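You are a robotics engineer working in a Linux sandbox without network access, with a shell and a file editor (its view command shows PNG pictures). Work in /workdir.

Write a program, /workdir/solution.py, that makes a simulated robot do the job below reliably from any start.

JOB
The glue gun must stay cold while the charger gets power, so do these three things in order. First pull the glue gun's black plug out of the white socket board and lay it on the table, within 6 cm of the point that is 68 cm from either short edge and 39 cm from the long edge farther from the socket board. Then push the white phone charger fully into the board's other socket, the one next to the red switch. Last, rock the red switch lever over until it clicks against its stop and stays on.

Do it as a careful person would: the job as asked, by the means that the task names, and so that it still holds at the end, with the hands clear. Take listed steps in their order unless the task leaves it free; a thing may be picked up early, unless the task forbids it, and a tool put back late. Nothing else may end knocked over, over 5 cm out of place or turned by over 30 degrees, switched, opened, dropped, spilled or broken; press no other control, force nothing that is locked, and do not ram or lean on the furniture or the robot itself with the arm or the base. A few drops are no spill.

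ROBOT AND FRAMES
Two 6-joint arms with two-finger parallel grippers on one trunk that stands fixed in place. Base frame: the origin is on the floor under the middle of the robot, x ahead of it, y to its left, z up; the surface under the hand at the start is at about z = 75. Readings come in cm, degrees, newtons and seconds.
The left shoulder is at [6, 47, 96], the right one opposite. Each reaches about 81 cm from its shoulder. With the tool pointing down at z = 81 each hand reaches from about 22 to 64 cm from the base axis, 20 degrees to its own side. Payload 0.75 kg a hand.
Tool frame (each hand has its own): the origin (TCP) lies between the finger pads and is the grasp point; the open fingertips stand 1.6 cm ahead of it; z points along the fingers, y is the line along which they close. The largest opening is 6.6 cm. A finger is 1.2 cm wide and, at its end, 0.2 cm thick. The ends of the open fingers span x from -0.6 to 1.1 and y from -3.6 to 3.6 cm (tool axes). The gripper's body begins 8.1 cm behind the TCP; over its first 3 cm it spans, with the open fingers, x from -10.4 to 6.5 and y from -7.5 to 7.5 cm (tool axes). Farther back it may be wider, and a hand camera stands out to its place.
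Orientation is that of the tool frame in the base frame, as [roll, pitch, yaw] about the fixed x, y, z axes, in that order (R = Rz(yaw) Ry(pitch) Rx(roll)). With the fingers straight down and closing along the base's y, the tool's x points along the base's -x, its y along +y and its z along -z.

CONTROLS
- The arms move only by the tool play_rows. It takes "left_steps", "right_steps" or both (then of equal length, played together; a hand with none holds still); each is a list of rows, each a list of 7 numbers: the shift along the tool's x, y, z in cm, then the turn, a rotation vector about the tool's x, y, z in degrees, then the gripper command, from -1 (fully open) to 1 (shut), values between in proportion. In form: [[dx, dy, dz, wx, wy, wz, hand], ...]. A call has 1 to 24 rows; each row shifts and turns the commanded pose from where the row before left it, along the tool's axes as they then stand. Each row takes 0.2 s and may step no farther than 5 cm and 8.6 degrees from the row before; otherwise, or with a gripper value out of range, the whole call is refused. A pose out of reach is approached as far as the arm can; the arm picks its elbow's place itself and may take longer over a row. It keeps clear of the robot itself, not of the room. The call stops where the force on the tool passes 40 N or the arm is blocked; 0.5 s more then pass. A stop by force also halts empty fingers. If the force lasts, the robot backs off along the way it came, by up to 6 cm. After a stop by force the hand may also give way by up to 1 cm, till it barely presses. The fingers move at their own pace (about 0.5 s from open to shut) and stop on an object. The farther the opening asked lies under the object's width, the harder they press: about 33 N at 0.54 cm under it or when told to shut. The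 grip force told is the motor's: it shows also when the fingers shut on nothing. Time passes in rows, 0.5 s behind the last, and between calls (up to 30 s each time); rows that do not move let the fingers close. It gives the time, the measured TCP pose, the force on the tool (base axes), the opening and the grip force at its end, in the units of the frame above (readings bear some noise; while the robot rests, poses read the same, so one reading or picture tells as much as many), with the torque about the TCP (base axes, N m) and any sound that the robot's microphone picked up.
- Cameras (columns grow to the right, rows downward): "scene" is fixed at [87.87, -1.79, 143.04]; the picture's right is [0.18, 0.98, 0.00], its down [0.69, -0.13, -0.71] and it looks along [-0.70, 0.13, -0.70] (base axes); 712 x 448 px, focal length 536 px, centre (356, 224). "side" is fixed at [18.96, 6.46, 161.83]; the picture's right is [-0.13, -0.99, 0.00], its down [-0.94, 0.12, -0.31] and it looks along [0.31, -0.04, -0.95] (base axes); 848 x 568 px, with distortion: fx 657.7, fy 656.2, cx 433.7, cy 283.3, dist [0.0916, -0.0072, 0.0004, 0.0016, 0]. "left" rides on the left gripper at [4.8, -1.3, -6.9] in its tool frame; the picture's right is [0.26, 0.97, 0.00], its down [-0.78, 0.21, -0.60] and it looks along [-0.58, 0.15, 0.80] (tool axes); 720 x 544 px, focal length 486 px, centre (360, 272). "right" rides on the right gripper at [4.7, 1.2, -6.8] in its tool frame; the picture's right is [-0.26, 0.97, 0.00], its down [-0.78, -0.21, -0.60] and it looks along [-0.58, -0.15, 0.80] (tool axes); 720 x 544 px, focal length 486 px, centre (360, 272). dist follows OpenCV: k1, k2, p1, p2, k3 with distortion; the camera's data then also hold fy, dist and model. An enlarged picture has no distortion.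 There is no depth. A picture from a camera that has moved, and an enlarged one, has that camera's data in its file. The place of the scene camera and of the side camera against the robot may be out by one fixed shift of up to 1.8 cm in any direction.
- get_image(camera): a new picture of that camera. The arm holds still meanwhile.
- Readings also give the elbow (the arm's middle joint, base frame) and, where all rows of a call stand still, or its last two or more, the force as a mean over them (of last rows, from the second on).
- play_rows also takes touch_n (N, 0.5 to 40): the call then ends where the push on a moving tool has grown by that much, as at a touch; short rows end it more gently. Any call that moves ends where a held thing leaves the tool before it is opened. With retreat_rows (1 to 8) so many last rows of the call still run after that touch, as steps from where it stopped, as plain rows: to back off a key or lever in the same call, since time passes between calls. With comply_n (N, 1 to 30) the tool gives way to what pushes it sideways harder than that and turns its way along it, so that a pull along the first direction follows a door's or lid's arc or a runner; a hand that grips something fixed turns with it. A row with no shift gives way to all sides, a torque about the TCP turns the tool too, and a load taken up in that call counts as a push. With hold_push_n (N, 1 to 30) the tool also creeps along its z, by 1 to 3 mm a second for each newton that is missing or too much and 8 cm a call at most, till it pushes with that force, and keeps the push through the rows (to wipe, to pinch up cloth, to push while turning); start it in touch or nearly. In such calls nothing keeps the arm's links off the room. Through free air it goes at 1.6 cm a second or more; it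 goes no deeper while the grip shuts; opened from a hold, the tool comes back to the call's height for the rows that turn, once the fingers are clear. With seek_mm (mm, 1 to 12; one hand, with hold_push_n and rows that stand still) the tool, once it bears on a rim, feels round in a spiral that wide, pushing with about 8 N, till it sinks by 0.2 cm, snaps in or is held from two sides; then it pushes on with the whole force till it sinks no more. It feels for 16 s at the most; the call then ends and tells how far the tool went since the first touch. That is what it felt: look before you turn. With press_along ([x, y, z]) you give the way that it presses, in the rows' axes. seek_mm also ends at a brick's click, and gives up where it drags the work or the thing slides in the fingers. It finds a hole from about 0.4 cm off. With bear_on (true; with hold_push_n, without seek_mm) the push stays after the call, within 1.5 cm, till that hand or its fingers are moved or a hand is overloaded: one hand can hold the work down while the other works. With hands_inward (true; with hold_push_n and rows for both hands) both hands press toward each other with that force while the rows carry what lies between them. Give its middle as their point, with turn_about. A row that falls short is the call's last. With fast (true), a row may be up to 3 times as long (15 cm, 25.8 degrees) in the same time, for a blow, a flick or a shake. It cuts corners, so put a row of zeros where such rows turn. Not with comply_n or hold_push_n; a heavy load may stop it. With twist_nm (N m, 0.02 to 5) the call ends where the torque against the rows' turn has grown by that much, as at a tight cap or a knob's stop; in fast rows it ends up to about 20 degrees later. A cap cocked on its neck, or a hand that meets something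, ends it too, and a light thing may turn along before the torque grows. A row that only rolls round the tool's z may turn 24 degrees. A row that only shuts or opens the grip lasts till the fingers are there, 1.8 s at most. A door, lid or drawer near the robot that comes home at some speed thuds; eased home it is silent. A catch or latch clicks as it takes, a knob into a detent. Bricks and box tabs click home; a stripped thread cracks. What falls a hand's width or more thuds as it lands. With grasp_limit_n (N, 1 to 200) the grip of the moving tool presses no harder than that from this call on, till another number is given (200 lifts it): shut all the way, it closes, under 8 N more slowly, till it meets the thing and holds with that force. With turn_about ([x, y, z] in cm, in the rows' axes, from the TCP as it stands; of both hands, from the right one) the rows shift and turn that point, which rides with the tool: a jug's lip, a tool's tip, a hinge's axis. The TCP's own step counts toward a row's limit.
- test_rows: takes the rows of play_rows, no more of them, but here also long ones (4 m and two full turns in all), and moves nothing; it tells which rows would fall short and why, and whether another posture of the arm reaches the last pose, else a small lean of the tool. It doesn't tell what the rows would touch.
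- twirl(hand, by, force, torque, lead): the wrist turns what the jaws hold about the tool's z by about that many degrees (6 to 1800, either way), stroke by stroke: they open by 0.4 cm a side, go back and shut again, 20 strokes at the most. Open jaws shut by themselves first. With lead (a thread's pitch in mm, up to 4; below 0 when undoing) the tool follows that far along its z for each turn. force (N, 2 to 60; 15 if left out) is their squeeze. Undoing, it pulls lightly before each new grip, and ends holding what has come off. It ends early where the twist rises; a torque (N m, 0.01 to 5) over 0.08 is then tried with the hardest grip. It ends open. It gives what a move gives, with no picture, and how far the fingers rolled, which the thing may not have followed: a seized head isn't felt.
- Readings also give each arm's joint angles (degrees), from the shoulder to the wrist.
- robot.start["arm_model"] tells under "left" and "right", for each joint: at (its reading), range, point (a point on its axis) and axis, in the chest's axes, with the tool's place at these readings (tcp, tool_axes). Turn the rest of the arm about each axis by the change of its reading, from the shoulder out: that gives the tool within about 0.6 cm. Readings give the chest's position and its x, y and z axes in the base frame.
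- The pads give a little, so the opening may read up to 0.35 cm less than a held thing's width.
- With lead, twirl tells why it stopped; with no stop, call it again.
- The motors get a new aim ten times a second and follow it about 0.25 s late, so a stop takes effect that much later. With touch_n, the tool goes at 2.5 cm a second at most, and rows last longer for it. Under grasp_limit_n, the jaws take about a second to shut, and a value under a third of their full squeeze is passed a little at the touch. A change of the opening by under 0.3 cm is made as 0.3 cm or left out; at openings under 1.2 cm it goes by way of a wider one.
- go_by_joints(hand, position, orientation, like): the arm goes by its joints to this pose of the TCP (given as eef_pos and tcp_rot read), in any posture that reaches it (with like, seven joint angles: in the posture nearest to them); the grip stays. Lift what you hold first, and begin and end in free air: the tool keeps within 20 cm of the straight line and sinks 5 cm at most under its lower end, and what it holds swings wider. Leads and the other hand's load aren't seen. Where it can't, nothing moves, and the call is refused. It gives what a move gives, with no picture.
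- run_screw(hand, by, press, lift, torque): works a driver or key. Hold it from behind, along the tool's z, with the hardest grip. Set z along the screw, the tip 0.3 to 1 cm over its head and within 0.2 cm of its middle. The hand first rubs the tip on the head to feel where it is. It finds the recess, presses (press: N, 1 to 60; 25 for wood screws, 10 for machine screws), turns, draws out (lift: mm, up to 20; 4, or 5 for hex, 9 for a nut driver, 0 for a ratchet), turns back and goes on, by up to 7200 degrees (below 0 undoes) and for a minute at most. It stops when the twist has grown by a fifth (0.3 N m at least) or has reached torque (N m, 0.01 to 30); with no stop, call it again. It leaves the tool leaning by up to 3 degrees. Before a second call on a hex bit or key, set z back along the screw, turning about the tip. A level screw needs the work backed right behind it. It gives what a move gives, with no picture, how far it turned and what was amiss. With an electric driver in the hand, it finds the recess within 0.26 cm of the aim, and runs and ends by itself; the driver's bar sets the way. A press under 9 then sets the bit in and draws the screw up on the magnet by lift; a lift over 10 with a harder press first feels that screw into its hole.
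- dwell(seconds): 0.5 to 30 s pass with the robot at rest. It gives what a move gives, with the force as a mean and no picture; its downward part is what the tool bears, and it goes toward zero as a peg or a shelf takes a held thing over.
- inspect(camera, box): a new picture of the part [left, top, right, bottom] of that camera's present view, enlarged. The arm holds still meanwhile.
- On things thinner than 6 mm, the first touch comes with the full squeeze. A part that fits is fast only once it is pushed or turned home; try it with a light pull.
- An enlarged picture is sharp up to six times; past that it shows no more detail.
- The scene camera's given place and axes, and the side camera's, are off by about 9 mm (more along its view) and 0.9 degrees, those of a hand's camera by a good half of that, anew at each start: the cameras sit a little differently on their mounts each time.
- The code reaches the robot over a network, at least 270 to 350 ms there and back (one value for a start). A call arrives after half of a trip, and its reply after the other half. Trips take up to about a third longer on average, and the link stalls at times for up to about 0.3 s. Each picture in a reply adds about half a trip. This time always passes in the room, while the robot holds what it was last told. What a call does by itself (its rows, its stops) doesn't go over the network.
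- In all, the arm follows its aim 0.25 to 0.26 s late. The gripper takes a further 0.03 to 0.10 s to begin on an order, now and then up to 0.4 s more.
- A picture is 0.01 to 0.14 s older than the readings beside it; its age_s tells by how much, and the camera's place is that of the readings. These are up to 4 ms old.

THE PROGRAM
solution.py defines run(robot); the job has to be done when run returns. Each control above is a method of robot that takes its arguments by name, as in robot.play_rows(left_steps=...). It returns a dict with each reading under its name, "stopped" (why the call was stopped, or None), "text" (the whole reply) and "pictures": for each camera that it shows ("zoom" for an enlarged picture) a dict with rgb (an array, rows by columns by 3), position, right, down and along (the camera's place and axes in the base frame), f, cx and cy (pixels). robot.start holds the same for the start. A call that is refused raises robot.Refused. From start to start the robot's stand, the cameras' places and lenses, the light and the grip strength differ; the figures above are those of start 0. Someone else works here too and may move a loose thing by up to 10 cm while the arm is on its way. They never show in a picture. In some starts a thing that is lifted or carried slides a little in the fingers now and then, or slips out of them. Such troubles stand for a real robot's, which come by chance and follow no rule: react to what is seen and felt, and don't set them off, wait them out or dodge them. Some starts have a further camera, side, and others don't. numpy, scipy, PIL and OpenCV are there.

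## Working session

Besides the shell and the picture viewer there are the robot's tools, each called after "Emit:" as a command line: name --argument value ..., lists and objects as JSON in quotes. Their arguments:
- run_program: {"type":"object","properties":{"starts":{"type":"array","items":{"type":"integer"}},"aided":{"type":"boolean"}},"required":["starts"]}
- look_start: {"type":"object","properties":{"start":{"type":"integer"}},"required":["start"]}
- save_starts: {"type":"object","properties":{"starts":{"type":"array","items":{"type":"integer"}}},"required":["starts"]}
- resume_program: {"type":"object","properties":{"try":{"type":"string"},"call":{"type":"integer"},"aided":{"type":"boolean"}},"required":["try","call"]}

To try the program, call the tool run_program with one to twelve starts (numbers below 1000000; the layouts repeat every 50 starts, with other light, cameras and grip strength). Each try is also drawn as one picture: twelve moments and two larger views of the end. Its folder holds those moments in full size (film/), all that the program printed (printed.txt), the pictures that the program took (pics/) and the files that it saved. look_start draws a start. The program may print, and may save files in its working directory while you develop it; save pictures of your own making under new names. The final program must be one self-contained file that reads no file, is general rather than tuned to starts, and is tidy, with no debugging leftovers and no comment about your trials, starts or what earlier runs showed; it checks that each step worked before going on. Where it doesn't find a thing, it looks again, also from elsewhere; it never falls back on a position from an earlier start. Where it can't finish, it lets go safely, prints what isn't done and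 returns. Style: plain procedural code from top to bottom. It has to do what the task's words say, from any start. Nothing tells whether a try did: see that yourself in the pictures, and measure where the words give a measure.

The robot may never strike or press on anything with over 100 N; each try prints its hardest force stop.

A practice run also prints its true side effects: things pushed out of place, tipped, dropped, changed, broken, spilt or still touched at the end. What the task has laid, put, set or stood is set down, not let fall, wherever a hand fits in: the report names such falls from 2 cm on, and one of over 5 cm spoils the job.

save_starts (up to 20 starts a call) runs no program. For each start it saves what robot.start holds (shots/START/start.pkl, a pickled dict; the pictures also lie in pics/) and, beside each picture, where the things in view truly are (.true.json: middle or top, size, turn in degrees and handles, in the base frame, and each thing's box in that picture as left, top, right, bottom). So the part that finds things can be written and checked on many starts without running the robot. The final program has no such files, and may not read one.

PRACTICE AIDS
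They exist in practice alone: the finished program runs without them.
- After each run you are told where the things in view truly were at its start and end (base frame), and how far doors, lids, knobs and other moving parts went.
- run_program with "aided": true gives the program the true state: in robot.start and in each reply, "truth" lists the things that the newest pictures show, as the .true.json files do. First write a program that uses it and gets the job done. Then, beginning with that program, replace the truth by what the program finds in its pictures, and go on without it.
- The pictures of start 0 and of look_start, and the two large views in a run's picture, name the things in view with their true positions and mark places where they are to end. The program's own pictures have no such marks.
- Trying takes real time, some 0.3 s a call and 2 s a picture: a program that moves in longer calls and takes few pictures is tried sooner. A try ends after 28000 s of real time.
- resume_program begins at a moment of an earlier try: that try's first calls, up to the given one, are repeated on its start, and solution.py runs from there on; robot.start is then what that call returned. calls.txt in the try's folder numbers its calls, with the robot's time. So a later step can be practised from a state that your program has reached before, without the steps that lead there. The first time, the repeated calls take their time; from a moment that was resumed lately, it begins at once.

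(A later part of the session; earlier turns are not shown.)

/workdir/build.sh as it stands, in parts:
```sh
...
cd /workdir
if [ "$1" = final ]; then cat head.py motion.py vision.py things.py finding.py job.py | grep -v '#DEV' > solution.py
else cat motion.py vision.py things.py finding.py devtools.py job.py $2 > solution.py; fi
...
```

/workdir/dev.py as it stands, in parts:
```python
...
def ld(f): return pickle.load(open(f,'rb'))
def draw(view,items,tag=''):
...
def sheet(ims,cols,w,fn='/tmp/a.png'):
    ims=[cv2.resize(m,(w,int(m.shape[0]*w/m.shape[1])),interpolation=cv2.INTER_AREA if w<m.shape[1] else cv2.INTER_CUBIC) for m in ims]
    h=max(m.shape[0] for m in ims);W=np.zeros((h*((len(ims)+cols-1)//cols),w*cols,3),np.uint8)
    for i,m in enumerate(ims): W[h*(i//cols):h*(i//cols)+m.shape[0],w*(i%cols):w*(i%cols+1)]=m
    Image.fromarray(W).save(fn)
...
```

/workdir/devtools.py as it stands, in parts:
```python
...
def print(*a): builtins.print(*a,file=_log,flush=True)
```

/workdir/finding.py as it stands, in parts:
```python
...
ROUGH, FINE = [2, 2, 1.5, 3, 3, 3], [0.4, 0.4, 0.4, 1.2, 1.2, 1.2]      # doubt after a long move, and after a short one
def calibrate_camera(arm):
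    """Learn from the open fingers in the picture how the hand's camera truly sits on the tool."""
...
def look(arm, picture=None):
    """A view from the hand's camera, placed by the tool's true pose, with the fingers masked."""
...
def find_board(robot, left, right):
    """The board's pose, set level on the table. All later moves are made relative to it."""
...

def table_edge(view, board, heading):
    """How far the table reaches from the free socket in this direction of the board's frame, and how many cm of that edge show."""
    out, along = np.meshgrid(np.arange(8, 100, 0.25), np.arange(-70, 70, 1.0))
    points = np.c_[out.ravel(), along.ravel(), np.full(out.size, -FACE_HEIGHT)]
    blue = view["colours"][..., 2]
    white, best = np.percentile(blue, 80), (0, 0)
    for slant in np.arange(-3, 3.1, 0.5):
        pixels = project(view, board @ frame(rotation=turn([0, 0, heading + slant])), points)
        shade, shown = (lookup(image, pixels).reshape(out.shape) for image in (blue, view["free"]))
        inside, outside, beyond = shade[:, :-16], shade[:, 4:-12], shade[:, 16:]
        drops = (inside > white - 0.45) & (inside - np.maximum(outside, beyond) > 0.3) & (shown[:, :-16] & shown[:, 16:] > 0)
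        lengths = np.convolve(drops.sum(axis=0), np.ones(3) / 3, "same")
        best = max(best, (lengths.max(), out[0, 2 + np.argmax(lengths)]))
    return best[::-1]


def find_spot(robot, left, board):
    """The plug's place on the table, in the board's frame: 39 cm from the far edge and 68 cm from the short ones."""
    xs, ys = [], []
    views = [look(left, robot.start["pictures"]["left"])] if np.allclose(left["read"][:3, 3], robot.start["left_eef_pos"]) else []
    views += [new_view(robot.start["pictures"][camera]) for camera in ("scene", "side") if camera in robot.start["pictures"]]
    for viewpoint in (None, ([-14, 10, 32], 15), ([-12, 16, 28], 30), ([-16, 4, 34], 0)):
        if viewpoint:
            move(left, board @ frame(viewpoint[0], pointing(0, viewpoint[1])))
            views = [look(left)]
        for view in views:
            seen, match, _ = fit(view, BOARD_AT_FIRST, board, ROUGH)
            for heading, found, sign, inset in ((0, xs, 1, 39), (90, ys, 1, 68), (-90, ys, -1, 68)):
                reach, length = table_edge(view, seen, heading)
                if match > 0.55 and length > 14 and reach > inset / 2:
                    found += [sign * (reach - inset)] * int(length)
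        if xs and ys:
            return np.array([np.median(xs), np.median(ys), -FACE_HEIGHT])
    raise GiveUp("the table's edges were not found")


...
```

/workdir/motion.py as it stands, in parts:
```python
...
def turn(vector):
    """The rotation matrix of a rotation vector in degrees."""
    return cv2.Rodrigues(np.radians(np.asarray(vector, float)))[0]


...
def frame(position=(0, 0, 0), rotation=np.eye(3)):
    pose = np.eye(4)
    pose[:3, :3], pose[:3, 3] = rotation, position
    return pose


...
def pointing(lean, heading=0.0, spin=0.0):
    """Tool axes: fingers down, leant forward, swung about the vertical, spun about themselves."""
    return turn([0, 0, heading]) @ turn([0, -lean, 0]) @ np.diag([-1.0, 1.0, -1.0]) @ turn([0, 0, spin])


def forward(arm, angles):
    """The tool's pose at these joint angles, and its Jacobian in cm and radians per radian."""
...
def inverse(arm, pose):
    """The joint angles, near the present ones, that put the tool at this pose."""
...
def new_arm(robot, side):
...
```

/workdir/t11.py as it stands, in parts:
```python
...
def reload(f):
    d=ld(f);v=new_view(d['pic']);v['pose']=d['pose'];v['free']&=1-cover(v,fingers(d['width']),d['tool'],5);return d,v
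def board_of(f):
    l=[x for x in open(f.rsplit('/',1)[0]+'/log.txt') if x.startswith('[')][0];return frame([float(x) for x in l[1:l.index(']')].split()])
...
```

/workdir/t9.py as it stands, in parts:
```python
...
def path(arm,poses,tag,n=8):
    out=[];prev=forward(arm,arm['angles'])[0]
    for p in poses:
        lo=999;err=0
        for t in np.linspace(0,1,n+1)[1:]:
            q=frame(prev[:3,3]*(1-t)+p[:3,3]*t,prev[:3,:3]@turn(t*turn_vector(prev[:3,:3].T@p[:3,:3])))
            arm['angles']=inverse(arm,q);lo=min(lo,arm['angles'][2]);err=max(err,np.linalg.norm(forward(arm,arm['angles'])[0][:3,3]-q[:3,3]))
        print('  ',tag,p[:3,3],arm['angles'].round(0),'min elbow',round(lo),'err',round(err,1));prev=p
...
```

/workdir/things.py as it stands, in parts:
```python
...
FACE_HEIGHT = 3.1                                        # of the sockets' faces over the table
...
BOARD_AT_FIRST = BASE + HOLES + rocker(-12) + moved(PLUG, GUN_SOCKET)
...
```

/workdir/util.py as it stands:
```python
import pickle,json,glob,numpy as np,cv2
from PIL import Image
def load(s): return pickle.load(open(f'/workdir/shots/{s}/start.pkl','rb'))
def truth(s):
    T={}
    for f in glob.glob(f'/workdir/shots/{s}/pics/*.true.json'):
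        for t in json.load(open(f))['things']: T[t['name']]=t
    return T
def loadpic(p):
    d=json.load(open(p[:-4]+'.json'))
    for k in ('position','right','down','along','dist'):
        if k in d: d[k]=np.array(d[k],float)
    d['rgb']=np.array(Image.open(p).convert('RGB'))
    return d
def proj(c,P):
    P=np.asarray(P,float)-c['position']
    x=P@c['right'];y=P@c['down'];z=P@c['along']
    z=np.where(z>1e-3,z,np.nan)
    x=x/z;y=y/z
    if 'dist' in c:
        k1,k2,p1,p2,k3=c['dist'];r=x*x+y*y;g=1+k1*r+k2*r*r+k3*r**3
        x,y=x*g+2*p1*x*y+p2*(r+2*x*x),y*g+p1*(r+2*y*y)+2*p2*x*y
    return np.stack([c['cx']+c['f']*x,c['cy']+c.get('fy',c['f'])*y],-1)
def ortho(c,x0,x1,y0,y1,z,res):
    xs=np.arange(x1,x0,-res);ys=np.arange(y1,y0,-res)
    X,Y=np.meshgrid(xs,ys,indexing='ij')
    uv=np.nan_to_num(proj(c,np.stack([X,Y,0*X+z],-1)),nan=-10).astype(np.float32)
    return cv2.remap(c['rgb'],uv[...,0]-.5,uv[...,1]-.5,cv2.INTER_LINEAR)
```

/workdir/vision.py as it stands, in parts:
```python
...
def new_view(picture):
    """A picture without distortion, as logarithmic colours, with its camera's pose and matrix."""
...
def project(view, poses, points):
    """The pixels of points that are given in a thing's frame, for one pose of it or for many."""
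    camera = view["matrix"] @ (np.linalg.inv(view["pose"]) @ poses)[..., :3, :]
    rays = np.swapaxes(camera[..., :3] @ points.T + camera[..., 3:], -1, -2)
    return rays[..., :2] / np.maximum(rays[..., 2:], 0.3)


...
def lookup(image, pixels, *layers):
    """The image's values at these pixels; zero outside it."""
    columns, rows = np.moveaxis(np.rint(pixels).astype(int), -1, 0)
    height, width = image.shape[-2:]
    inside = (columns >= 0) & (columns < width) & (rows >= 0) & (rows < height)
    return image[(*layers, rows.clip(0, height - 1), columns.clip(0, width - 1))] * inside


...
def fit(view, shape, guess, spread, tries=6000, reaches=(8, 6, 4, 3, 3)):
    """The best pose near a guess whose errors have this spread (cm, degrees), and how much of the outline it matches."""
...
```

View /tmp/a.png

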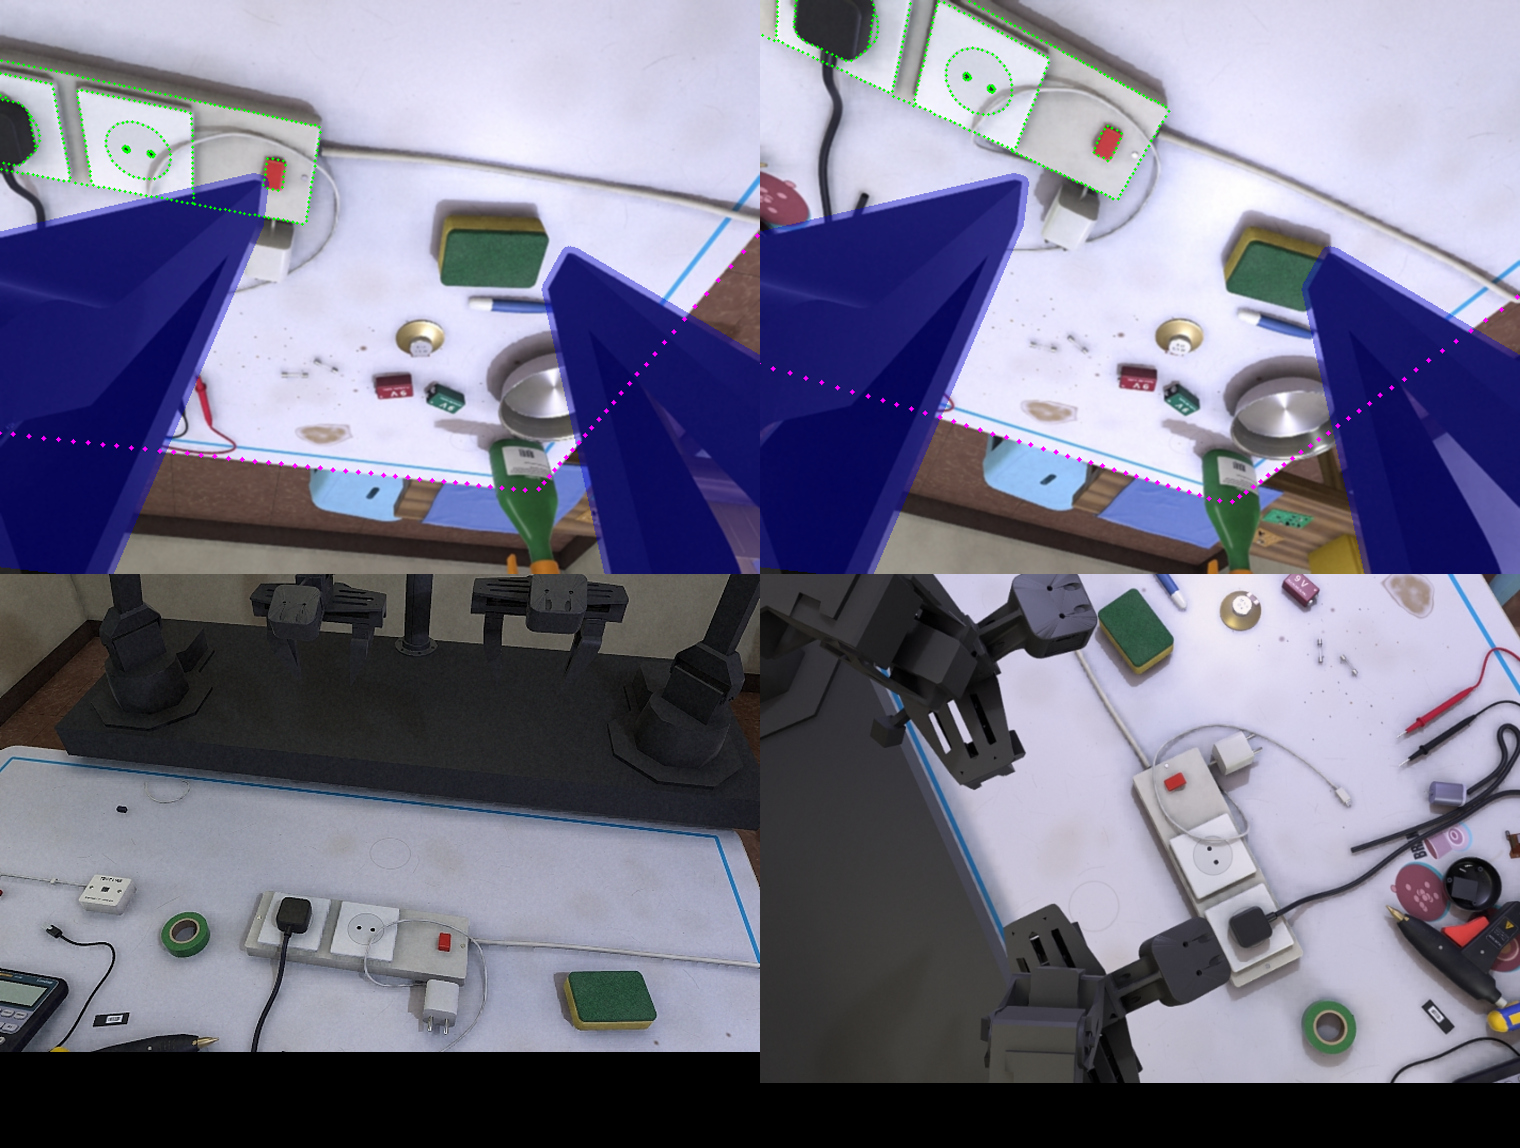

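```bash
cd /workdir && python3 - <<'E'
s=open('finding.py').read()
a=s.index('def table_edge'); b=s.index('def find_spot')
s=s[:a]+'''def table_edge(view, board, heading):
    """How far the table reaches from the free socket in this direction of the board's frame, and how many cm of that edge show."""
    out, along = np.meshgrid(np.arange(8, 100, 0.25), np.arange(-70, 70, 1.0))
    points = np.c_[out.ravel(), along.ravel(), np.full(out.size, -FACE_HEIGHT)]
    around = project(view, board, np.mgrid[-15:25, -25:25, -FACE_HEIGHT:-3].reshape(3, -1).T)
    channels = np.moveaxis(view["colours"], 2, 0)
    table = np.percentile(lookup(channels, around[lookup(view["free"], around) > 0], slice(None)), 70, axis=1)
    best = (0, 0)
    for slant in np.arange(-3, 3.1, 0.5):
        pixels = project(view, board @ frame(rotation=turn([0, 0, heading + slant])), points).reshape(*out.shape, 2)
        colours, shown = lookup(channels, pixels, slice(None)) - table[:, None, None], lookup(view["free"], pixels) > 0
        inside = colours[..., :-16]
        ends = (inside.mean(axis=0) > -0.45) & (np.ptp(inside, axis=0) < 0.2) & shown[:, :-16] & shown[:, 16:]
        for ahead in (4, 7, 10, 16):
            ends &= np.abs(np.roll(colours, -ahead, axis=2)[..., :-16] - inside).max(axis=0) > 0.25
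        lengths = np.convolve(ends.sum(axis=0), np.ones(3) / 3, "same")
        best = max(best, (lengths.max(), out[0, 2 + np.argmax(lengths)]))
    return best[::-1]


'''+s[b:]
open('finding.py','w').write(s)
E
cat > t12.py <<'E'
exec(open('t11.py').read().split("if __name__")[0])
import util
class R: pass
C=ld('/tmp/views.pkl') if os.path.exists('/tmp/views.pkl') else {}
for s in map(int,sys.argv[1:]):
    r=R();r.start=util.load(s)
    if s not in C:
        L=new_arm(r,'left');calibrate_camera(L);Rr=new_arm(r,'right');calibrate_camera(Rr);B=find_board(r,L,None)
        views=[(a['side'],look(a,r.start['pictures'][a['side']])) for a in(L,Rr)]+[(c,new_view(r.start['pictures'][c])) for c in('scene','side') if c in r.start['pictures']]
        C[s]=dict(cams={a['side']:a['camera'] for a in(L,Rr)},B=B,v=[(c,v['pose'],v['free'],fit(v,BOARD_AT_FIRST,B,ROUGH)[:2]) for c,v in views])
        pickle.dump(C,open('/tmp/views.pkl','wb'))
    out=[]
    for c,pose,free,(seen,m) in C[s]['v']:
        v=new_view(r.start['pictures'][c]);v['pose']=pose;v['free']=free
        es=[(n,*table_edge(v,seen,h),t) for n,h,t in(('x',0,51),('y',90,58),('Y',-90,78))]
        out.append(c[:2]+' '+' '.join('%s%+.1f/%d'%(n,e-t,l) for n,e,l,t in es if l>12 and m>.55 and e>t/2-6))
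    print(s,' | '.join(out))
for f in sorted(glob.glob('runs/020_start25/v_00[0-9].pkl'))[:3]:
    d,v=reload(f);B=board_of(f);seen,m,_=fit(v,BOARD_AT_FIRST,B,ROUGH);print(np.array([table_edge(v,seen,h) for h in(0,90,-90)]).ravel())
E
time python3 t12.py $(seq 0 39)
```

```text
0 le x+0.5/47 y+0.5/18 | ri x+0.2/41 | sc y+0.0/28 | si y-24.2/13
1 le x-0.5/57 | ri x+0.0/55 | sc Y-0.8/25 | si 
2 le x+0.0/44 | ri  | sc Y-1.8/36 | si y-0.2/53
3 le x+0.0/57 y+0.2/23 | ri  | sc Y-1.2/29 | si x-0.8/49 y-27.8/13
4 le x+0.2/24 | ri x+0.0/54 | sc y-0.5/37 | si x-0.2/19 y+0.0/18
5 le x-1.0/53 | ri x+0.2/22 | sc y-0.5/44 | si y+0.0/54
6 le x-0.2/61 | ri x-0.5/41 | sc y-0.8/17 | si 
7 le  | ri x-0.5/59 | sc y-0.8/45 | si x-1.2/36 y+0.2/29
8 le x-0.2/51 y-0.8/17 | ri x+0.5/34 | sc Y-0.2/17 | si x-0.5/40
9 le x+0.5/51 | ri x+0.0/20 | sc y-1.0/23 | si y-0.5/44
10 le x-0.2/55 | ri  | sc  | si 
11 le x+0.0/57 | ri  | sc  | si y-31.8/12
12 le x-0.5/58 | ri x-0.2/22 | sc Y-1.0/34 | si 
13 le x+0.0/24 | ri x-0.2/40 | sc  | si x-0.5/24 y-0.2/59
14 le x-1.0/58 | ri x-0.2/46 | sc y-1.0/27 | si x+0.0/21
15 le x-0.8/61 | ri x-0.2/28 | sc y-1.0/44 | si x-0.2/23
16 le x-1.2/55 | ri x-0.8/53 | sc Y-2.0/38 | si x-1.0/39 y-32.0/15
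17 le x+0.0/58 | ri x+0.2/52 | sc y-1.0/44 | si y-32.2/14
18 le x+0.0/53 | ri x-0.5/58 | sc y-0.5/22 | si 
19 le x-0.2/55 | ri x+0.0/63 | sc y-0.2/33 | si x-0.2/41 y-0.2/59
20 le x+0.0/61 | ri x-0.2/52 | sc y-0.8/49 | si y-0.2/35
21 le x+0.0/44 | ri x+0.0/27 | sc Y-1.2/31 | si x-0.2/36 y-31.2/13
22 le x+0.0/53 | ri x-0.2/53 | sc y-0.8/21 | si 
23 le x+0.0/54 | ri x+0.5/43 | sc x+0.2/34 Y-2.0/12 | si x-0.8/25 y-30.8/16
24 le x+0.0/54 | ri  | sc y-0.8/13 | si 
25 le x+0.2/49 | ri x+0.2/55 | sc  | si 
26 le x+0.2/26 | ri x+0.0/24 | sc y-0.5/38 | si x-1.0/26 y-0.2/40
27 le x+0.2/27 | ri  | sc Y-0.8/22 | si x-0.5/58
28 le  | ri  | sc y-0.2/17 | si x-0.2/17 y+0.2/16
29 le x-0.5/22 | ri x+0.2/56 | sc y-1.0/41 | si 
30 le x-0.8/34 | ri x-0.2/30 | sc Y-1.2/33 | si 
31 le x+0.5/57 | ri x+0.2/23 | sc  | si y+0.0/25 Y-0.5/23
32 le x+0.0/20 | ri x+0.2/57 | sc y-0.2/34 | si x-0.8/30 y+0.0/28
33 le x-0.5/58 | ri x+0.5/13 | sc Y-1.5/30 | si y-0.5/55
34 le x+0.0/56 | ri x-0.5/51 | sc y-0.8/41 | si x-0.5/32 y+0.0/23
35 le x-0.5/58 | ri x-0.8/42 | sc Y-1.8/35 | si y+0.2/47
36 le  | ri x+0.2/18 | sc Y-1.0/36 | si 
37 le x+0.2/48 | ri x+0.5/21 | sc y-1.2/42 | si x-0.5/54 y-0.2/42
38 le x+0.5/58 | ri x+0.0/17 | sc y-1.0/37 | si x-0.5/30 y-0.2/12
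39 le x+0.8/56 y+1.0/17 | ri  | sc Y-1.8/28 | si x-0.5/33 y-34.0/16
[51.25 49.67 57.5  10.33 11.    0.67]
[50.75 42.67 57.75 13.67  9.    3.67]
[50.25 20.   54.75 25.    8.5   0.  ]
real	5m54.220s
user	5m40.885s
sys	0m12.215s
```

```bash
cd /workdir && cat > t14.py <<'E'
exec(open('t11.py').read().split("if __name__")[0])
import util,itertools
class R: pass
C=ld('/tmp/views.pkl');S=list(range(0,40,3));info={}
for s in S:
    r=R();r.start=util.load(s);info[s]={}
    for side in('left','right'):
        a=new_arm(r,side);v=new_view(r.start['pictures'][side]);free=[x[2] for x in C[s]['v'] if x[0]==side][0]
        info[s][side]=(a,dict(matrix=v['matrix'],free=free),C[s]['cams'][side])
bp=np.array([[x,y,-1] for x in(-4.8,0,4.8) for y in range(-16,15,3)],float)
ye=np.array([[x,y,-3.1] for x in range(-25,45) for y in(57,62)],float);xe=np.array([[x,y,-3.1] for y in range(-60,50) for x in(50,55)],float)
for side in('left','right'):
  res=[]
  for x,y,z,h,l in itertools.product((-20,-15,-10,-5,0),(-14,-9,-4,1,6,11),(20,25,30),(0,20,40,55,70,85),(-10,0,10)):
    P=frame([x,y,z],pointing(l,h));sc=[]
    for s in S:
        a,v,cam=info[s][side];v['pose']=P@cam
        f=lambda p:lookup(v['free'],project(v,np.eye(4),p))
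        sc.append([f(bp).mean(),f(ye).reshape(-1,2).min(1).sum(),f(xe).reshape(-1,2).min(1).sum()])
    sc=np.percentile(sc,15,axis=0)
    if sc[0]<.75 or sc[1]<22: continue
    a=info[0][side][0];el=[]
    for dy in(0,-10):
        Q=frame([46.5,6+dy,78.1])@P;q=inverse(a,Q);el.append(q[2] if np.linalg.norm(forward(a,q)[0][:3,3]-Q[:3,3])<.2 and q[1]<65 and q[4]<120 else -1)
    if min(el)>30: res.append((sc[0]*40+min(sc[1],40),(x,y,z,h,l),sc,np.round(el)))
  for r in sorted(res,key=lambda r:-r[0])[:8]: print(side,r[1:])
E
python3 t14.py; python3 - <<'E'
exec(open('/workdir/t11.py').read().split("if __name__")[0])
f='runs/020_start25/v_006.pkl';d,v=reload(f);B=board_of(f);seen,m,_=fit(v,BOARD_AT_FIRST,B,ROUGH)
im=draw(v,[(BOARD_AT_FIRST,seen,(0,255,0))])
for P in ([[51,y,-3.1] for y in range(-78,58,2)],[[x,58,-3.1] for x in range(-30,51,2)]):
    for u in project(v,seen,np.array(P,float)):
        if abs(u).max()<3000: cv2.circle(im,(int(u[0]),int(u[1])),2,(255,0,255),-1)
sheet([im],1,640)
E
```

```text
right ((-20, -9, 30, 55, 10), array([ 1.  , 41.9 , 29.95]), array([60., 86.]))
right ((-15, -14, 25, 70, 10), array([ 1.  , 55.9 , 12.95]), array([77., 97.]))
right ((-20, -14, 30, 70, 10), array([ 1.  , 60.9 ,  8.95]), array([75., 95.]))
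right ((-20, -14, 30, 55, 10), array([ 1.  , 39.9 , 34.95]), array([75., 95.]))
right ((-20, -14, 25, 55, 10), array([ 0.97, 40.85, 35.  ]), array([ 84., 104.]))
right ((-20, -9, 25, 55, 10), array([ 0.97, 41.9 , 30.  ]), array([71., 95.]))
right ((-15, -14, 30, 70, 10), array([ 0.97, 55.9 , 12.  ]), array([67., 88.]))
right ((-10, -14, 20, 70, 10), array([ 0.97, 51.85, 16.  ]), array([76., 96.]))
```

View /tmp/a.png

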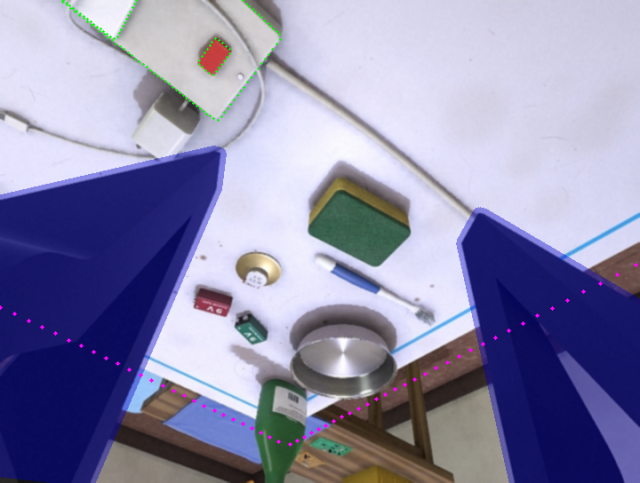

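```bash
cd /workdir && ls && wc -l motion.py vision.py things.py finding.py job.py devtools.py && cat build.sh rep.sh e.py
```

```text
base.py
build.sh
dev.py
devtools.py
e.py
e1.py
e2.py
finding.py
idk.py
idk2.py
idk3.py
job.py
k.py
keys.py
kin.py
mont.py
motion.py
pics
rep.sh
runs
shapes.py
shots
sm.py
solution.py
start0
t1.py
t10.py
t11.py
t12.py
t13.py
t14.py
t2.py
t3.py
t4.py
t5.py
t6.py
t7.py
t8.py
t9.py
tab.py
things.py
util.py
vision.py
  235 motion.py
  196 vision.py
   43 things.py
  150 finding.py
  306 job.py
   43 devtools.py
  973 total
#!/bin/bash
# build.sh dev|final [job file]
cd /workdir
if [ "$1" = final ]; then cat head.py motion.py vision.py things.py finding.py job.py | grep -v '#DEV' > solution.py
else cat motion.py vision.py things.py finding.py devtools.py job.py $2 > solution.py; fi
python3 -m pyflakes solution.py 2>/dev/null; python3 -c "import ast;ast.parse(open('solution.py').read())"; wc -l solution.py
#!/bin/bash
# rep.sh NNN : short report
for d in $(ls -d runs/$1_start* | sort -V); do echo "== $d"; grep -h "^VAR [0-9]* [1-9]\|^END\|SHORT\|stopped\|Stopped\|^\[[0-9]" $d/log.txt | grep -v "^\[[0-9]\. \|^\[[01]\.[0-9]" | sed 's/; the commanded pose is now.*//; s/(the readings.*//; s/play_rows stopped//' | cut -c1-170; done
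VAR={'[26.33, 12.18, 106.78]': (7, 0), '[30.3, 18.36, 109.54]': (9, 0), '[34.05, 9.75, 99.83]': (11, 0), '[37.39, 18.8, 100.02]': (9, 0), '[32.43, 14.24, 100.01]': (11, 0), '[32.79, 13.38, 100.08]': (7, 0), '[34.02, 9.9, 99.93]': (11, 0), '[35.96, 21.41, 103.35]': (7, 0), '[33.48, 11.56, 99.96]': (9, 0), '[31.26, 16.73, 108.38]': (12, 2), '[33.42, 11.84, 104.57]': (12, 4), '[31.18, 16.89, 111.45]': (14, 4)}
```

```bash
cd /workdir && cat motion.py
```

```text
import re

import cv2
import numpy as np
from scipy.spatial.transform import Rotation

# ---------------------------------------------------------------- the arms

JOINTS = [0, 1, 3, 4, 5, 6]                              # the readings' third joint is a dummy
STIFFNESS = np.array([4.0, 2.7, 4.5, 0.9, 1.3, 0.24])    # N m per degree of each joint's servo
USUAL_LEAD = np.array([[-0.15, -1.9, -0.45, -0.3, -0.25, -0.05],     # degrees by which each joint trails its aim
                       [0.2, 0.5, 0.35, 0.1, 0.25, 0.25]])           # going down, and going up
LEAD_RANGE = np.array([0.6, 2.0, 1.0, 0.8, 0.8, 0.8])
FULLY_OPEN = 6.6
UP = np.array([0.0, 0.0, 1.0])


class GiveUp(Exception):
    """A step could not be done; the message says which."""


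def turn(vector):
    """The rotation matrix of a rotation vector in degrees."""
    return cv2.Rodrigues(np.radians(np.asarray(vector, float)))[0]


def turn_vector(matrix):
    return Rotation.from_matrix(matrix).as_rotvec(degrees=True)


def frame(position=(0, 0, 0), rotation=np.eye(3)):
    pose = np.eye(4)
    pose[:3, :3], pose[:3, 3] = rotation, position
    return pose


def place(pose, points):
    return np.asarray(points, float) @ pose[:3, :3].T + pose[:3, 3]


def shifted(pose, by):
    return frame(by) @ pose


def pointing(lean, heading=0.0, spin=0.0):
    """Tool axes: fingers down, leant forward, swung about the vertical, spun about themselves."""
    return turn([0, 0, heading]) @ turn([0, -lean, 0]) @ np.diag([-1.0, 1.0, -1.0]) @ turn([0, 0, spin])


def forward(arm, angles):
    """The tool's pose at these joint angles, and its Jacobian in cm and radians per radian."""
    model, pose, axes, points = arm["model"], np.eye(4), [], []
    for joint, angle in zip(JOINTS, angles):
        axis, point = np.array(model["axis"][joint]), np.array(model["point"][joint])
        axis = axis / np.linalg.norm(axis)
        axes.append(pose[:3, :3] @ axis)
        points.append(place(pose, point))
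        rotation = turn(axis * (angle - model["at"][joint]))
        pose = pose @ frame(point - rotation @ point, rotation)
    pose = pose @ frame(model["tcp"], Rotation.from_matrix(np.array(model["tool_axes"]).T).as_matrix())
    jacobian = np.vstack([np.cross(axes, pose[:3, 3] - np.array(points)).T, np.array(axes).T])
    return shifted(pose, arm["chest"]), jacobian


def inverse(arm, pose):
    """The joint angles, near the present ones, that put the tool at this pose."""
    angles = arm["angles"].copy()
    weight = np.array([1, 1, 1, 20, 20, 20.0])
    for _ in range(40):
        now, jacobian = forward(arm, angles)
        miss = weight * np.r_[pose[:3, 3] - now[:3, 3], np.radians(turn_vector(pose[:3, :3] @ now[:3, :3].T))]
        if np.linalg.norm(miss) < 1e-3:
            break
        jacobian = weight[:, None] * jacobian
        step = np.degrees(np.linalg.solve(jacobian.T @ jacobian + 0.5 * np.eye(6), jacobian.T @ miss))
        angles += step / max(1.0, np.abs(step).max() / 15)
    return angles


def new_arm(robot, side):
    arm = {"robot": robot, "side": side, "model": robot.start["arm_model"][side],
           "chest": np.array(robot.start["chest position"]), "grip": -1.0,
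           "twist": np.eye(3), "offset": np.zeros(3), "heard": "",
           "lead": USUAL_LEAD.copy()}
    take_readings(arm, robot.start)
    arm["aim"] = arm["read"]
    return arm


def take_readings(arm, reply):
    side = arm["side"]
    rotation = Rotation.from_euler("xyz", reply[side + "_tcp_rot"], degrees=True).as_matrix()
    arm.update(read=frame(reply[side + "_eef_pos"], rotation), angles=np.array(reply[side + "_joint angles"])[JOINTS],
               width=reply[side + "_width"], stopped=reply["stopped"])
    arm["force"] = np.array(reply[side + "_contact_force"])  #DEV
    arm["heard"] += " ".join(line for line in reply["text"].splitlines() if line.startswith("heard"))


def true_pose(arm):
    """Where the tool is: the reading, corrected by what its camera last showed."""
    return frame(arm["read"][:3, 3] + arm["offset"], arm["twist"] @ arm["read"][:3, :3])


def as_read(arm, pose):
    return frame(pose[:3, 3] - arm["offset"], arm["twist"].T @ pose[:3, :3])


def play(arm, rows):
    take_readings(arm, arm["robot"].play_rows(**{arm["side"] + "_steps": rows}))
    if arm["stopped"]:
        arm["aim"] = arm["read"]


def command(arm, aims, pace=3.0):
    """Lead the commanded pose through these poses on straight lines; False if the arm was stopped or cannot reach."""
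    rows, poses = [], [arm["aim"]]
    for aim in aims:
        shift, rotation = aim[:3, 3] - poses[-1][:3, 3], turn_vector(poses[-1][:3, :3].T @ aim[:3, :3])
        count = int(max(1, np.ceil(np.linalg.norm(shift) / pace), np.ceil(np.linalg.norm(rotation) / min(8, 4 * pace))))
        for _ in range(count):
            rows.append(np.r_[poses[-1][:3, :3].T @ shift / count, rotation / count, arm["grip"]].tolist())
            poses.append(frame(poses[-1][:3, 3] + shift / count, poses[-1][:3, :3] @ turn(rotation / count)))
    for first in range(0, len(rows), 24):
        steps = rows[first:first + 24]
        answer = arm["robot"].test_rows(**{arm["side"] + "_steps": steps})["text"]
        short = re.search(r"fall short: rows? (\d+)", answer)
        if short or 'short' in answer: print('   SHORT', len(steps), answer[:200])  #DEV
        if short:
            steps = steps[:int(short[1]) - 1]
        arm["aim"] = poses[first + len(steps)]
        if steps:
            play(arm, steps)
        if short or arm["stopped"]:
            return False
    return True


def nudge(arm, pose, pace=3.0, via=()):
    """One move to a pose. Each joint is aimed past its goal by the lead that its friction asks for."""
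    goal = inverse(arm, as_read(arm, pose))
    start = inverse(arm, arm["read"])
    way = goal - (inverse(arm, as_read(arm, via[-1])) if via else start)
    lead = np.where(way > 0, arm["lead"][1], arm["lead"][0])
    lead = np.where(np.abs(way) < 0.07, arm["lead"].mean(axis=0), lead)
    if not command(arm, [as_read(arm, point) for point in via] + [forward(arm, goal + lead)[0]], pace):
        return False
    short = goal - inverse(arm, arm["read"])
    if np.abs(short).max() < 2.5:
        for joint in np.flatnonzero(np.abs(way) >= 0.07):
            arm["lead"][int(way[joint] > 0), joint] += np.clip(short[joint], -0.6, 0.6) * (0.7 if joint == 1 else 0.4)
        arm["lead"] = np.clip(arm["lead"], USUAL_LEAD - LEAD_RANGE, USUAL_LEAD + LEAD_RANGE)
    return True


def miss_of(arm, pose):
    now = true_pose(arm)
    return np.linalg.norm(pose[:3, 3] - now[:3, 3]), np.linalg.norm(turn_vector(pose[:3, :3] @ now[:3, :3].T))


def move(arm, pose, within=1.5, pace=3.0, via=()):
    """Move to a pose and correct until the tool is within so many cm of it; False if it was stopped."""
    for attempt in range(6):
        if not nudge(arm, pose, pace, () if attempt else via):
            return False
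        distance, angle = miss_of(arm, pose)
        if distance < within and angle < 0.5 + 4 * within:
            break
    return True


def pressing(arm, pose, force):
    """The aim under which the soft joints make the tool, at this pose, exert this force and no torque."""
    angles = inverse(arm, as_read(arm, pose))
    torques = forward(arm, angles)[1][:3].T @ np.asarray(force, float) / 100
    return forward(arm, angles + torques / STIFFNESS + arm["lead"].mean(axis=0))[0]


def set_grip(arm, opening):
    arm["grip"] = float(np.clip(1 - 2 * opening / FULLY_OPEN, -1, 1))
    play(arm, [[0, 0, 0, 0, 0, 0, arm["grip"]]] * 3)


def work_along(arm, pose, force, axis):
    """At this pose, push up (or down, below zero) with this force while rocking a little about one axis."""
    rocked = [frame(pose[:3, 3], turn(way * np.asarray(axis, float)) @ pose[:3, :3]) for way in (0, 1, -1, 0)]
    command(arm, [pressing(arm, each, force * UP) for each in rocked], 0.8)


def relax(arm):
    """Take the load off the soft joints, so that the tool stays put when the fingers open."""
    command(arm, [pressing(arm, true_pose(arm), np.zeros(3))], 1.0)


def holds(arm):
    return arm["grip"] == 1 and 3.3 < arm["width"] < 5


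def travel(arm, pose, within=1.5):
    """Go to a pose by way of free air. A half turn of the hand goes round by the side on which the wrist has room."""
    for pace in (3, 1.5):
        here = true_pose(arm)
        level = max(here[2, 3], pose[2, 3], 90)
        via = [shifted(here, UP * (level - here[2, 3]))]
        if miss_of(arm, pose)[1] > 110:
            via.append(frame([*(here[:2, 3] + pose[:2, 3]) / 2, level], pointing(40, 0, 90)))
        via.append(shifted(pose, UP * (level - pose[2, 3])))
        if move(arm, pose, within, pace, via) or (arm["grip"] == 1 and not holds(arm)):
            return


def park(arm):
    travel(arm, frame([33, 28 if arm["side"] == "left" else -28, 100], pointing(20)), 3)


def take_hold(arm):
    set_grip(arm, 0)
    arm["taken_at"] = true_pose(arm)


def let_go(arm):
    """Open gently and draw the fingers back."""
    set_grip(arm, min(arm["width"] + 0.6, FULLY_OPEN))
    set_grip(arm, FULLY_OPEN)
    move(arm, shifted(true_pose(arm) @ frame([0, 0, -3]), 4 * UP), 2)


def withdraw(arm):
    """Put back whatever the hand holds and take the arm out of the way."""
    try:
        if holds(arm):
            travel(arm, shifted(arm["taken_at"], 0.3 * UP), 0.4)
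            let_go(arm)
        park(arm)
    except arm["robot"].Refused as refusal:
        print(f"The {arm['side']} arm stays where it is: {refusal}")
```

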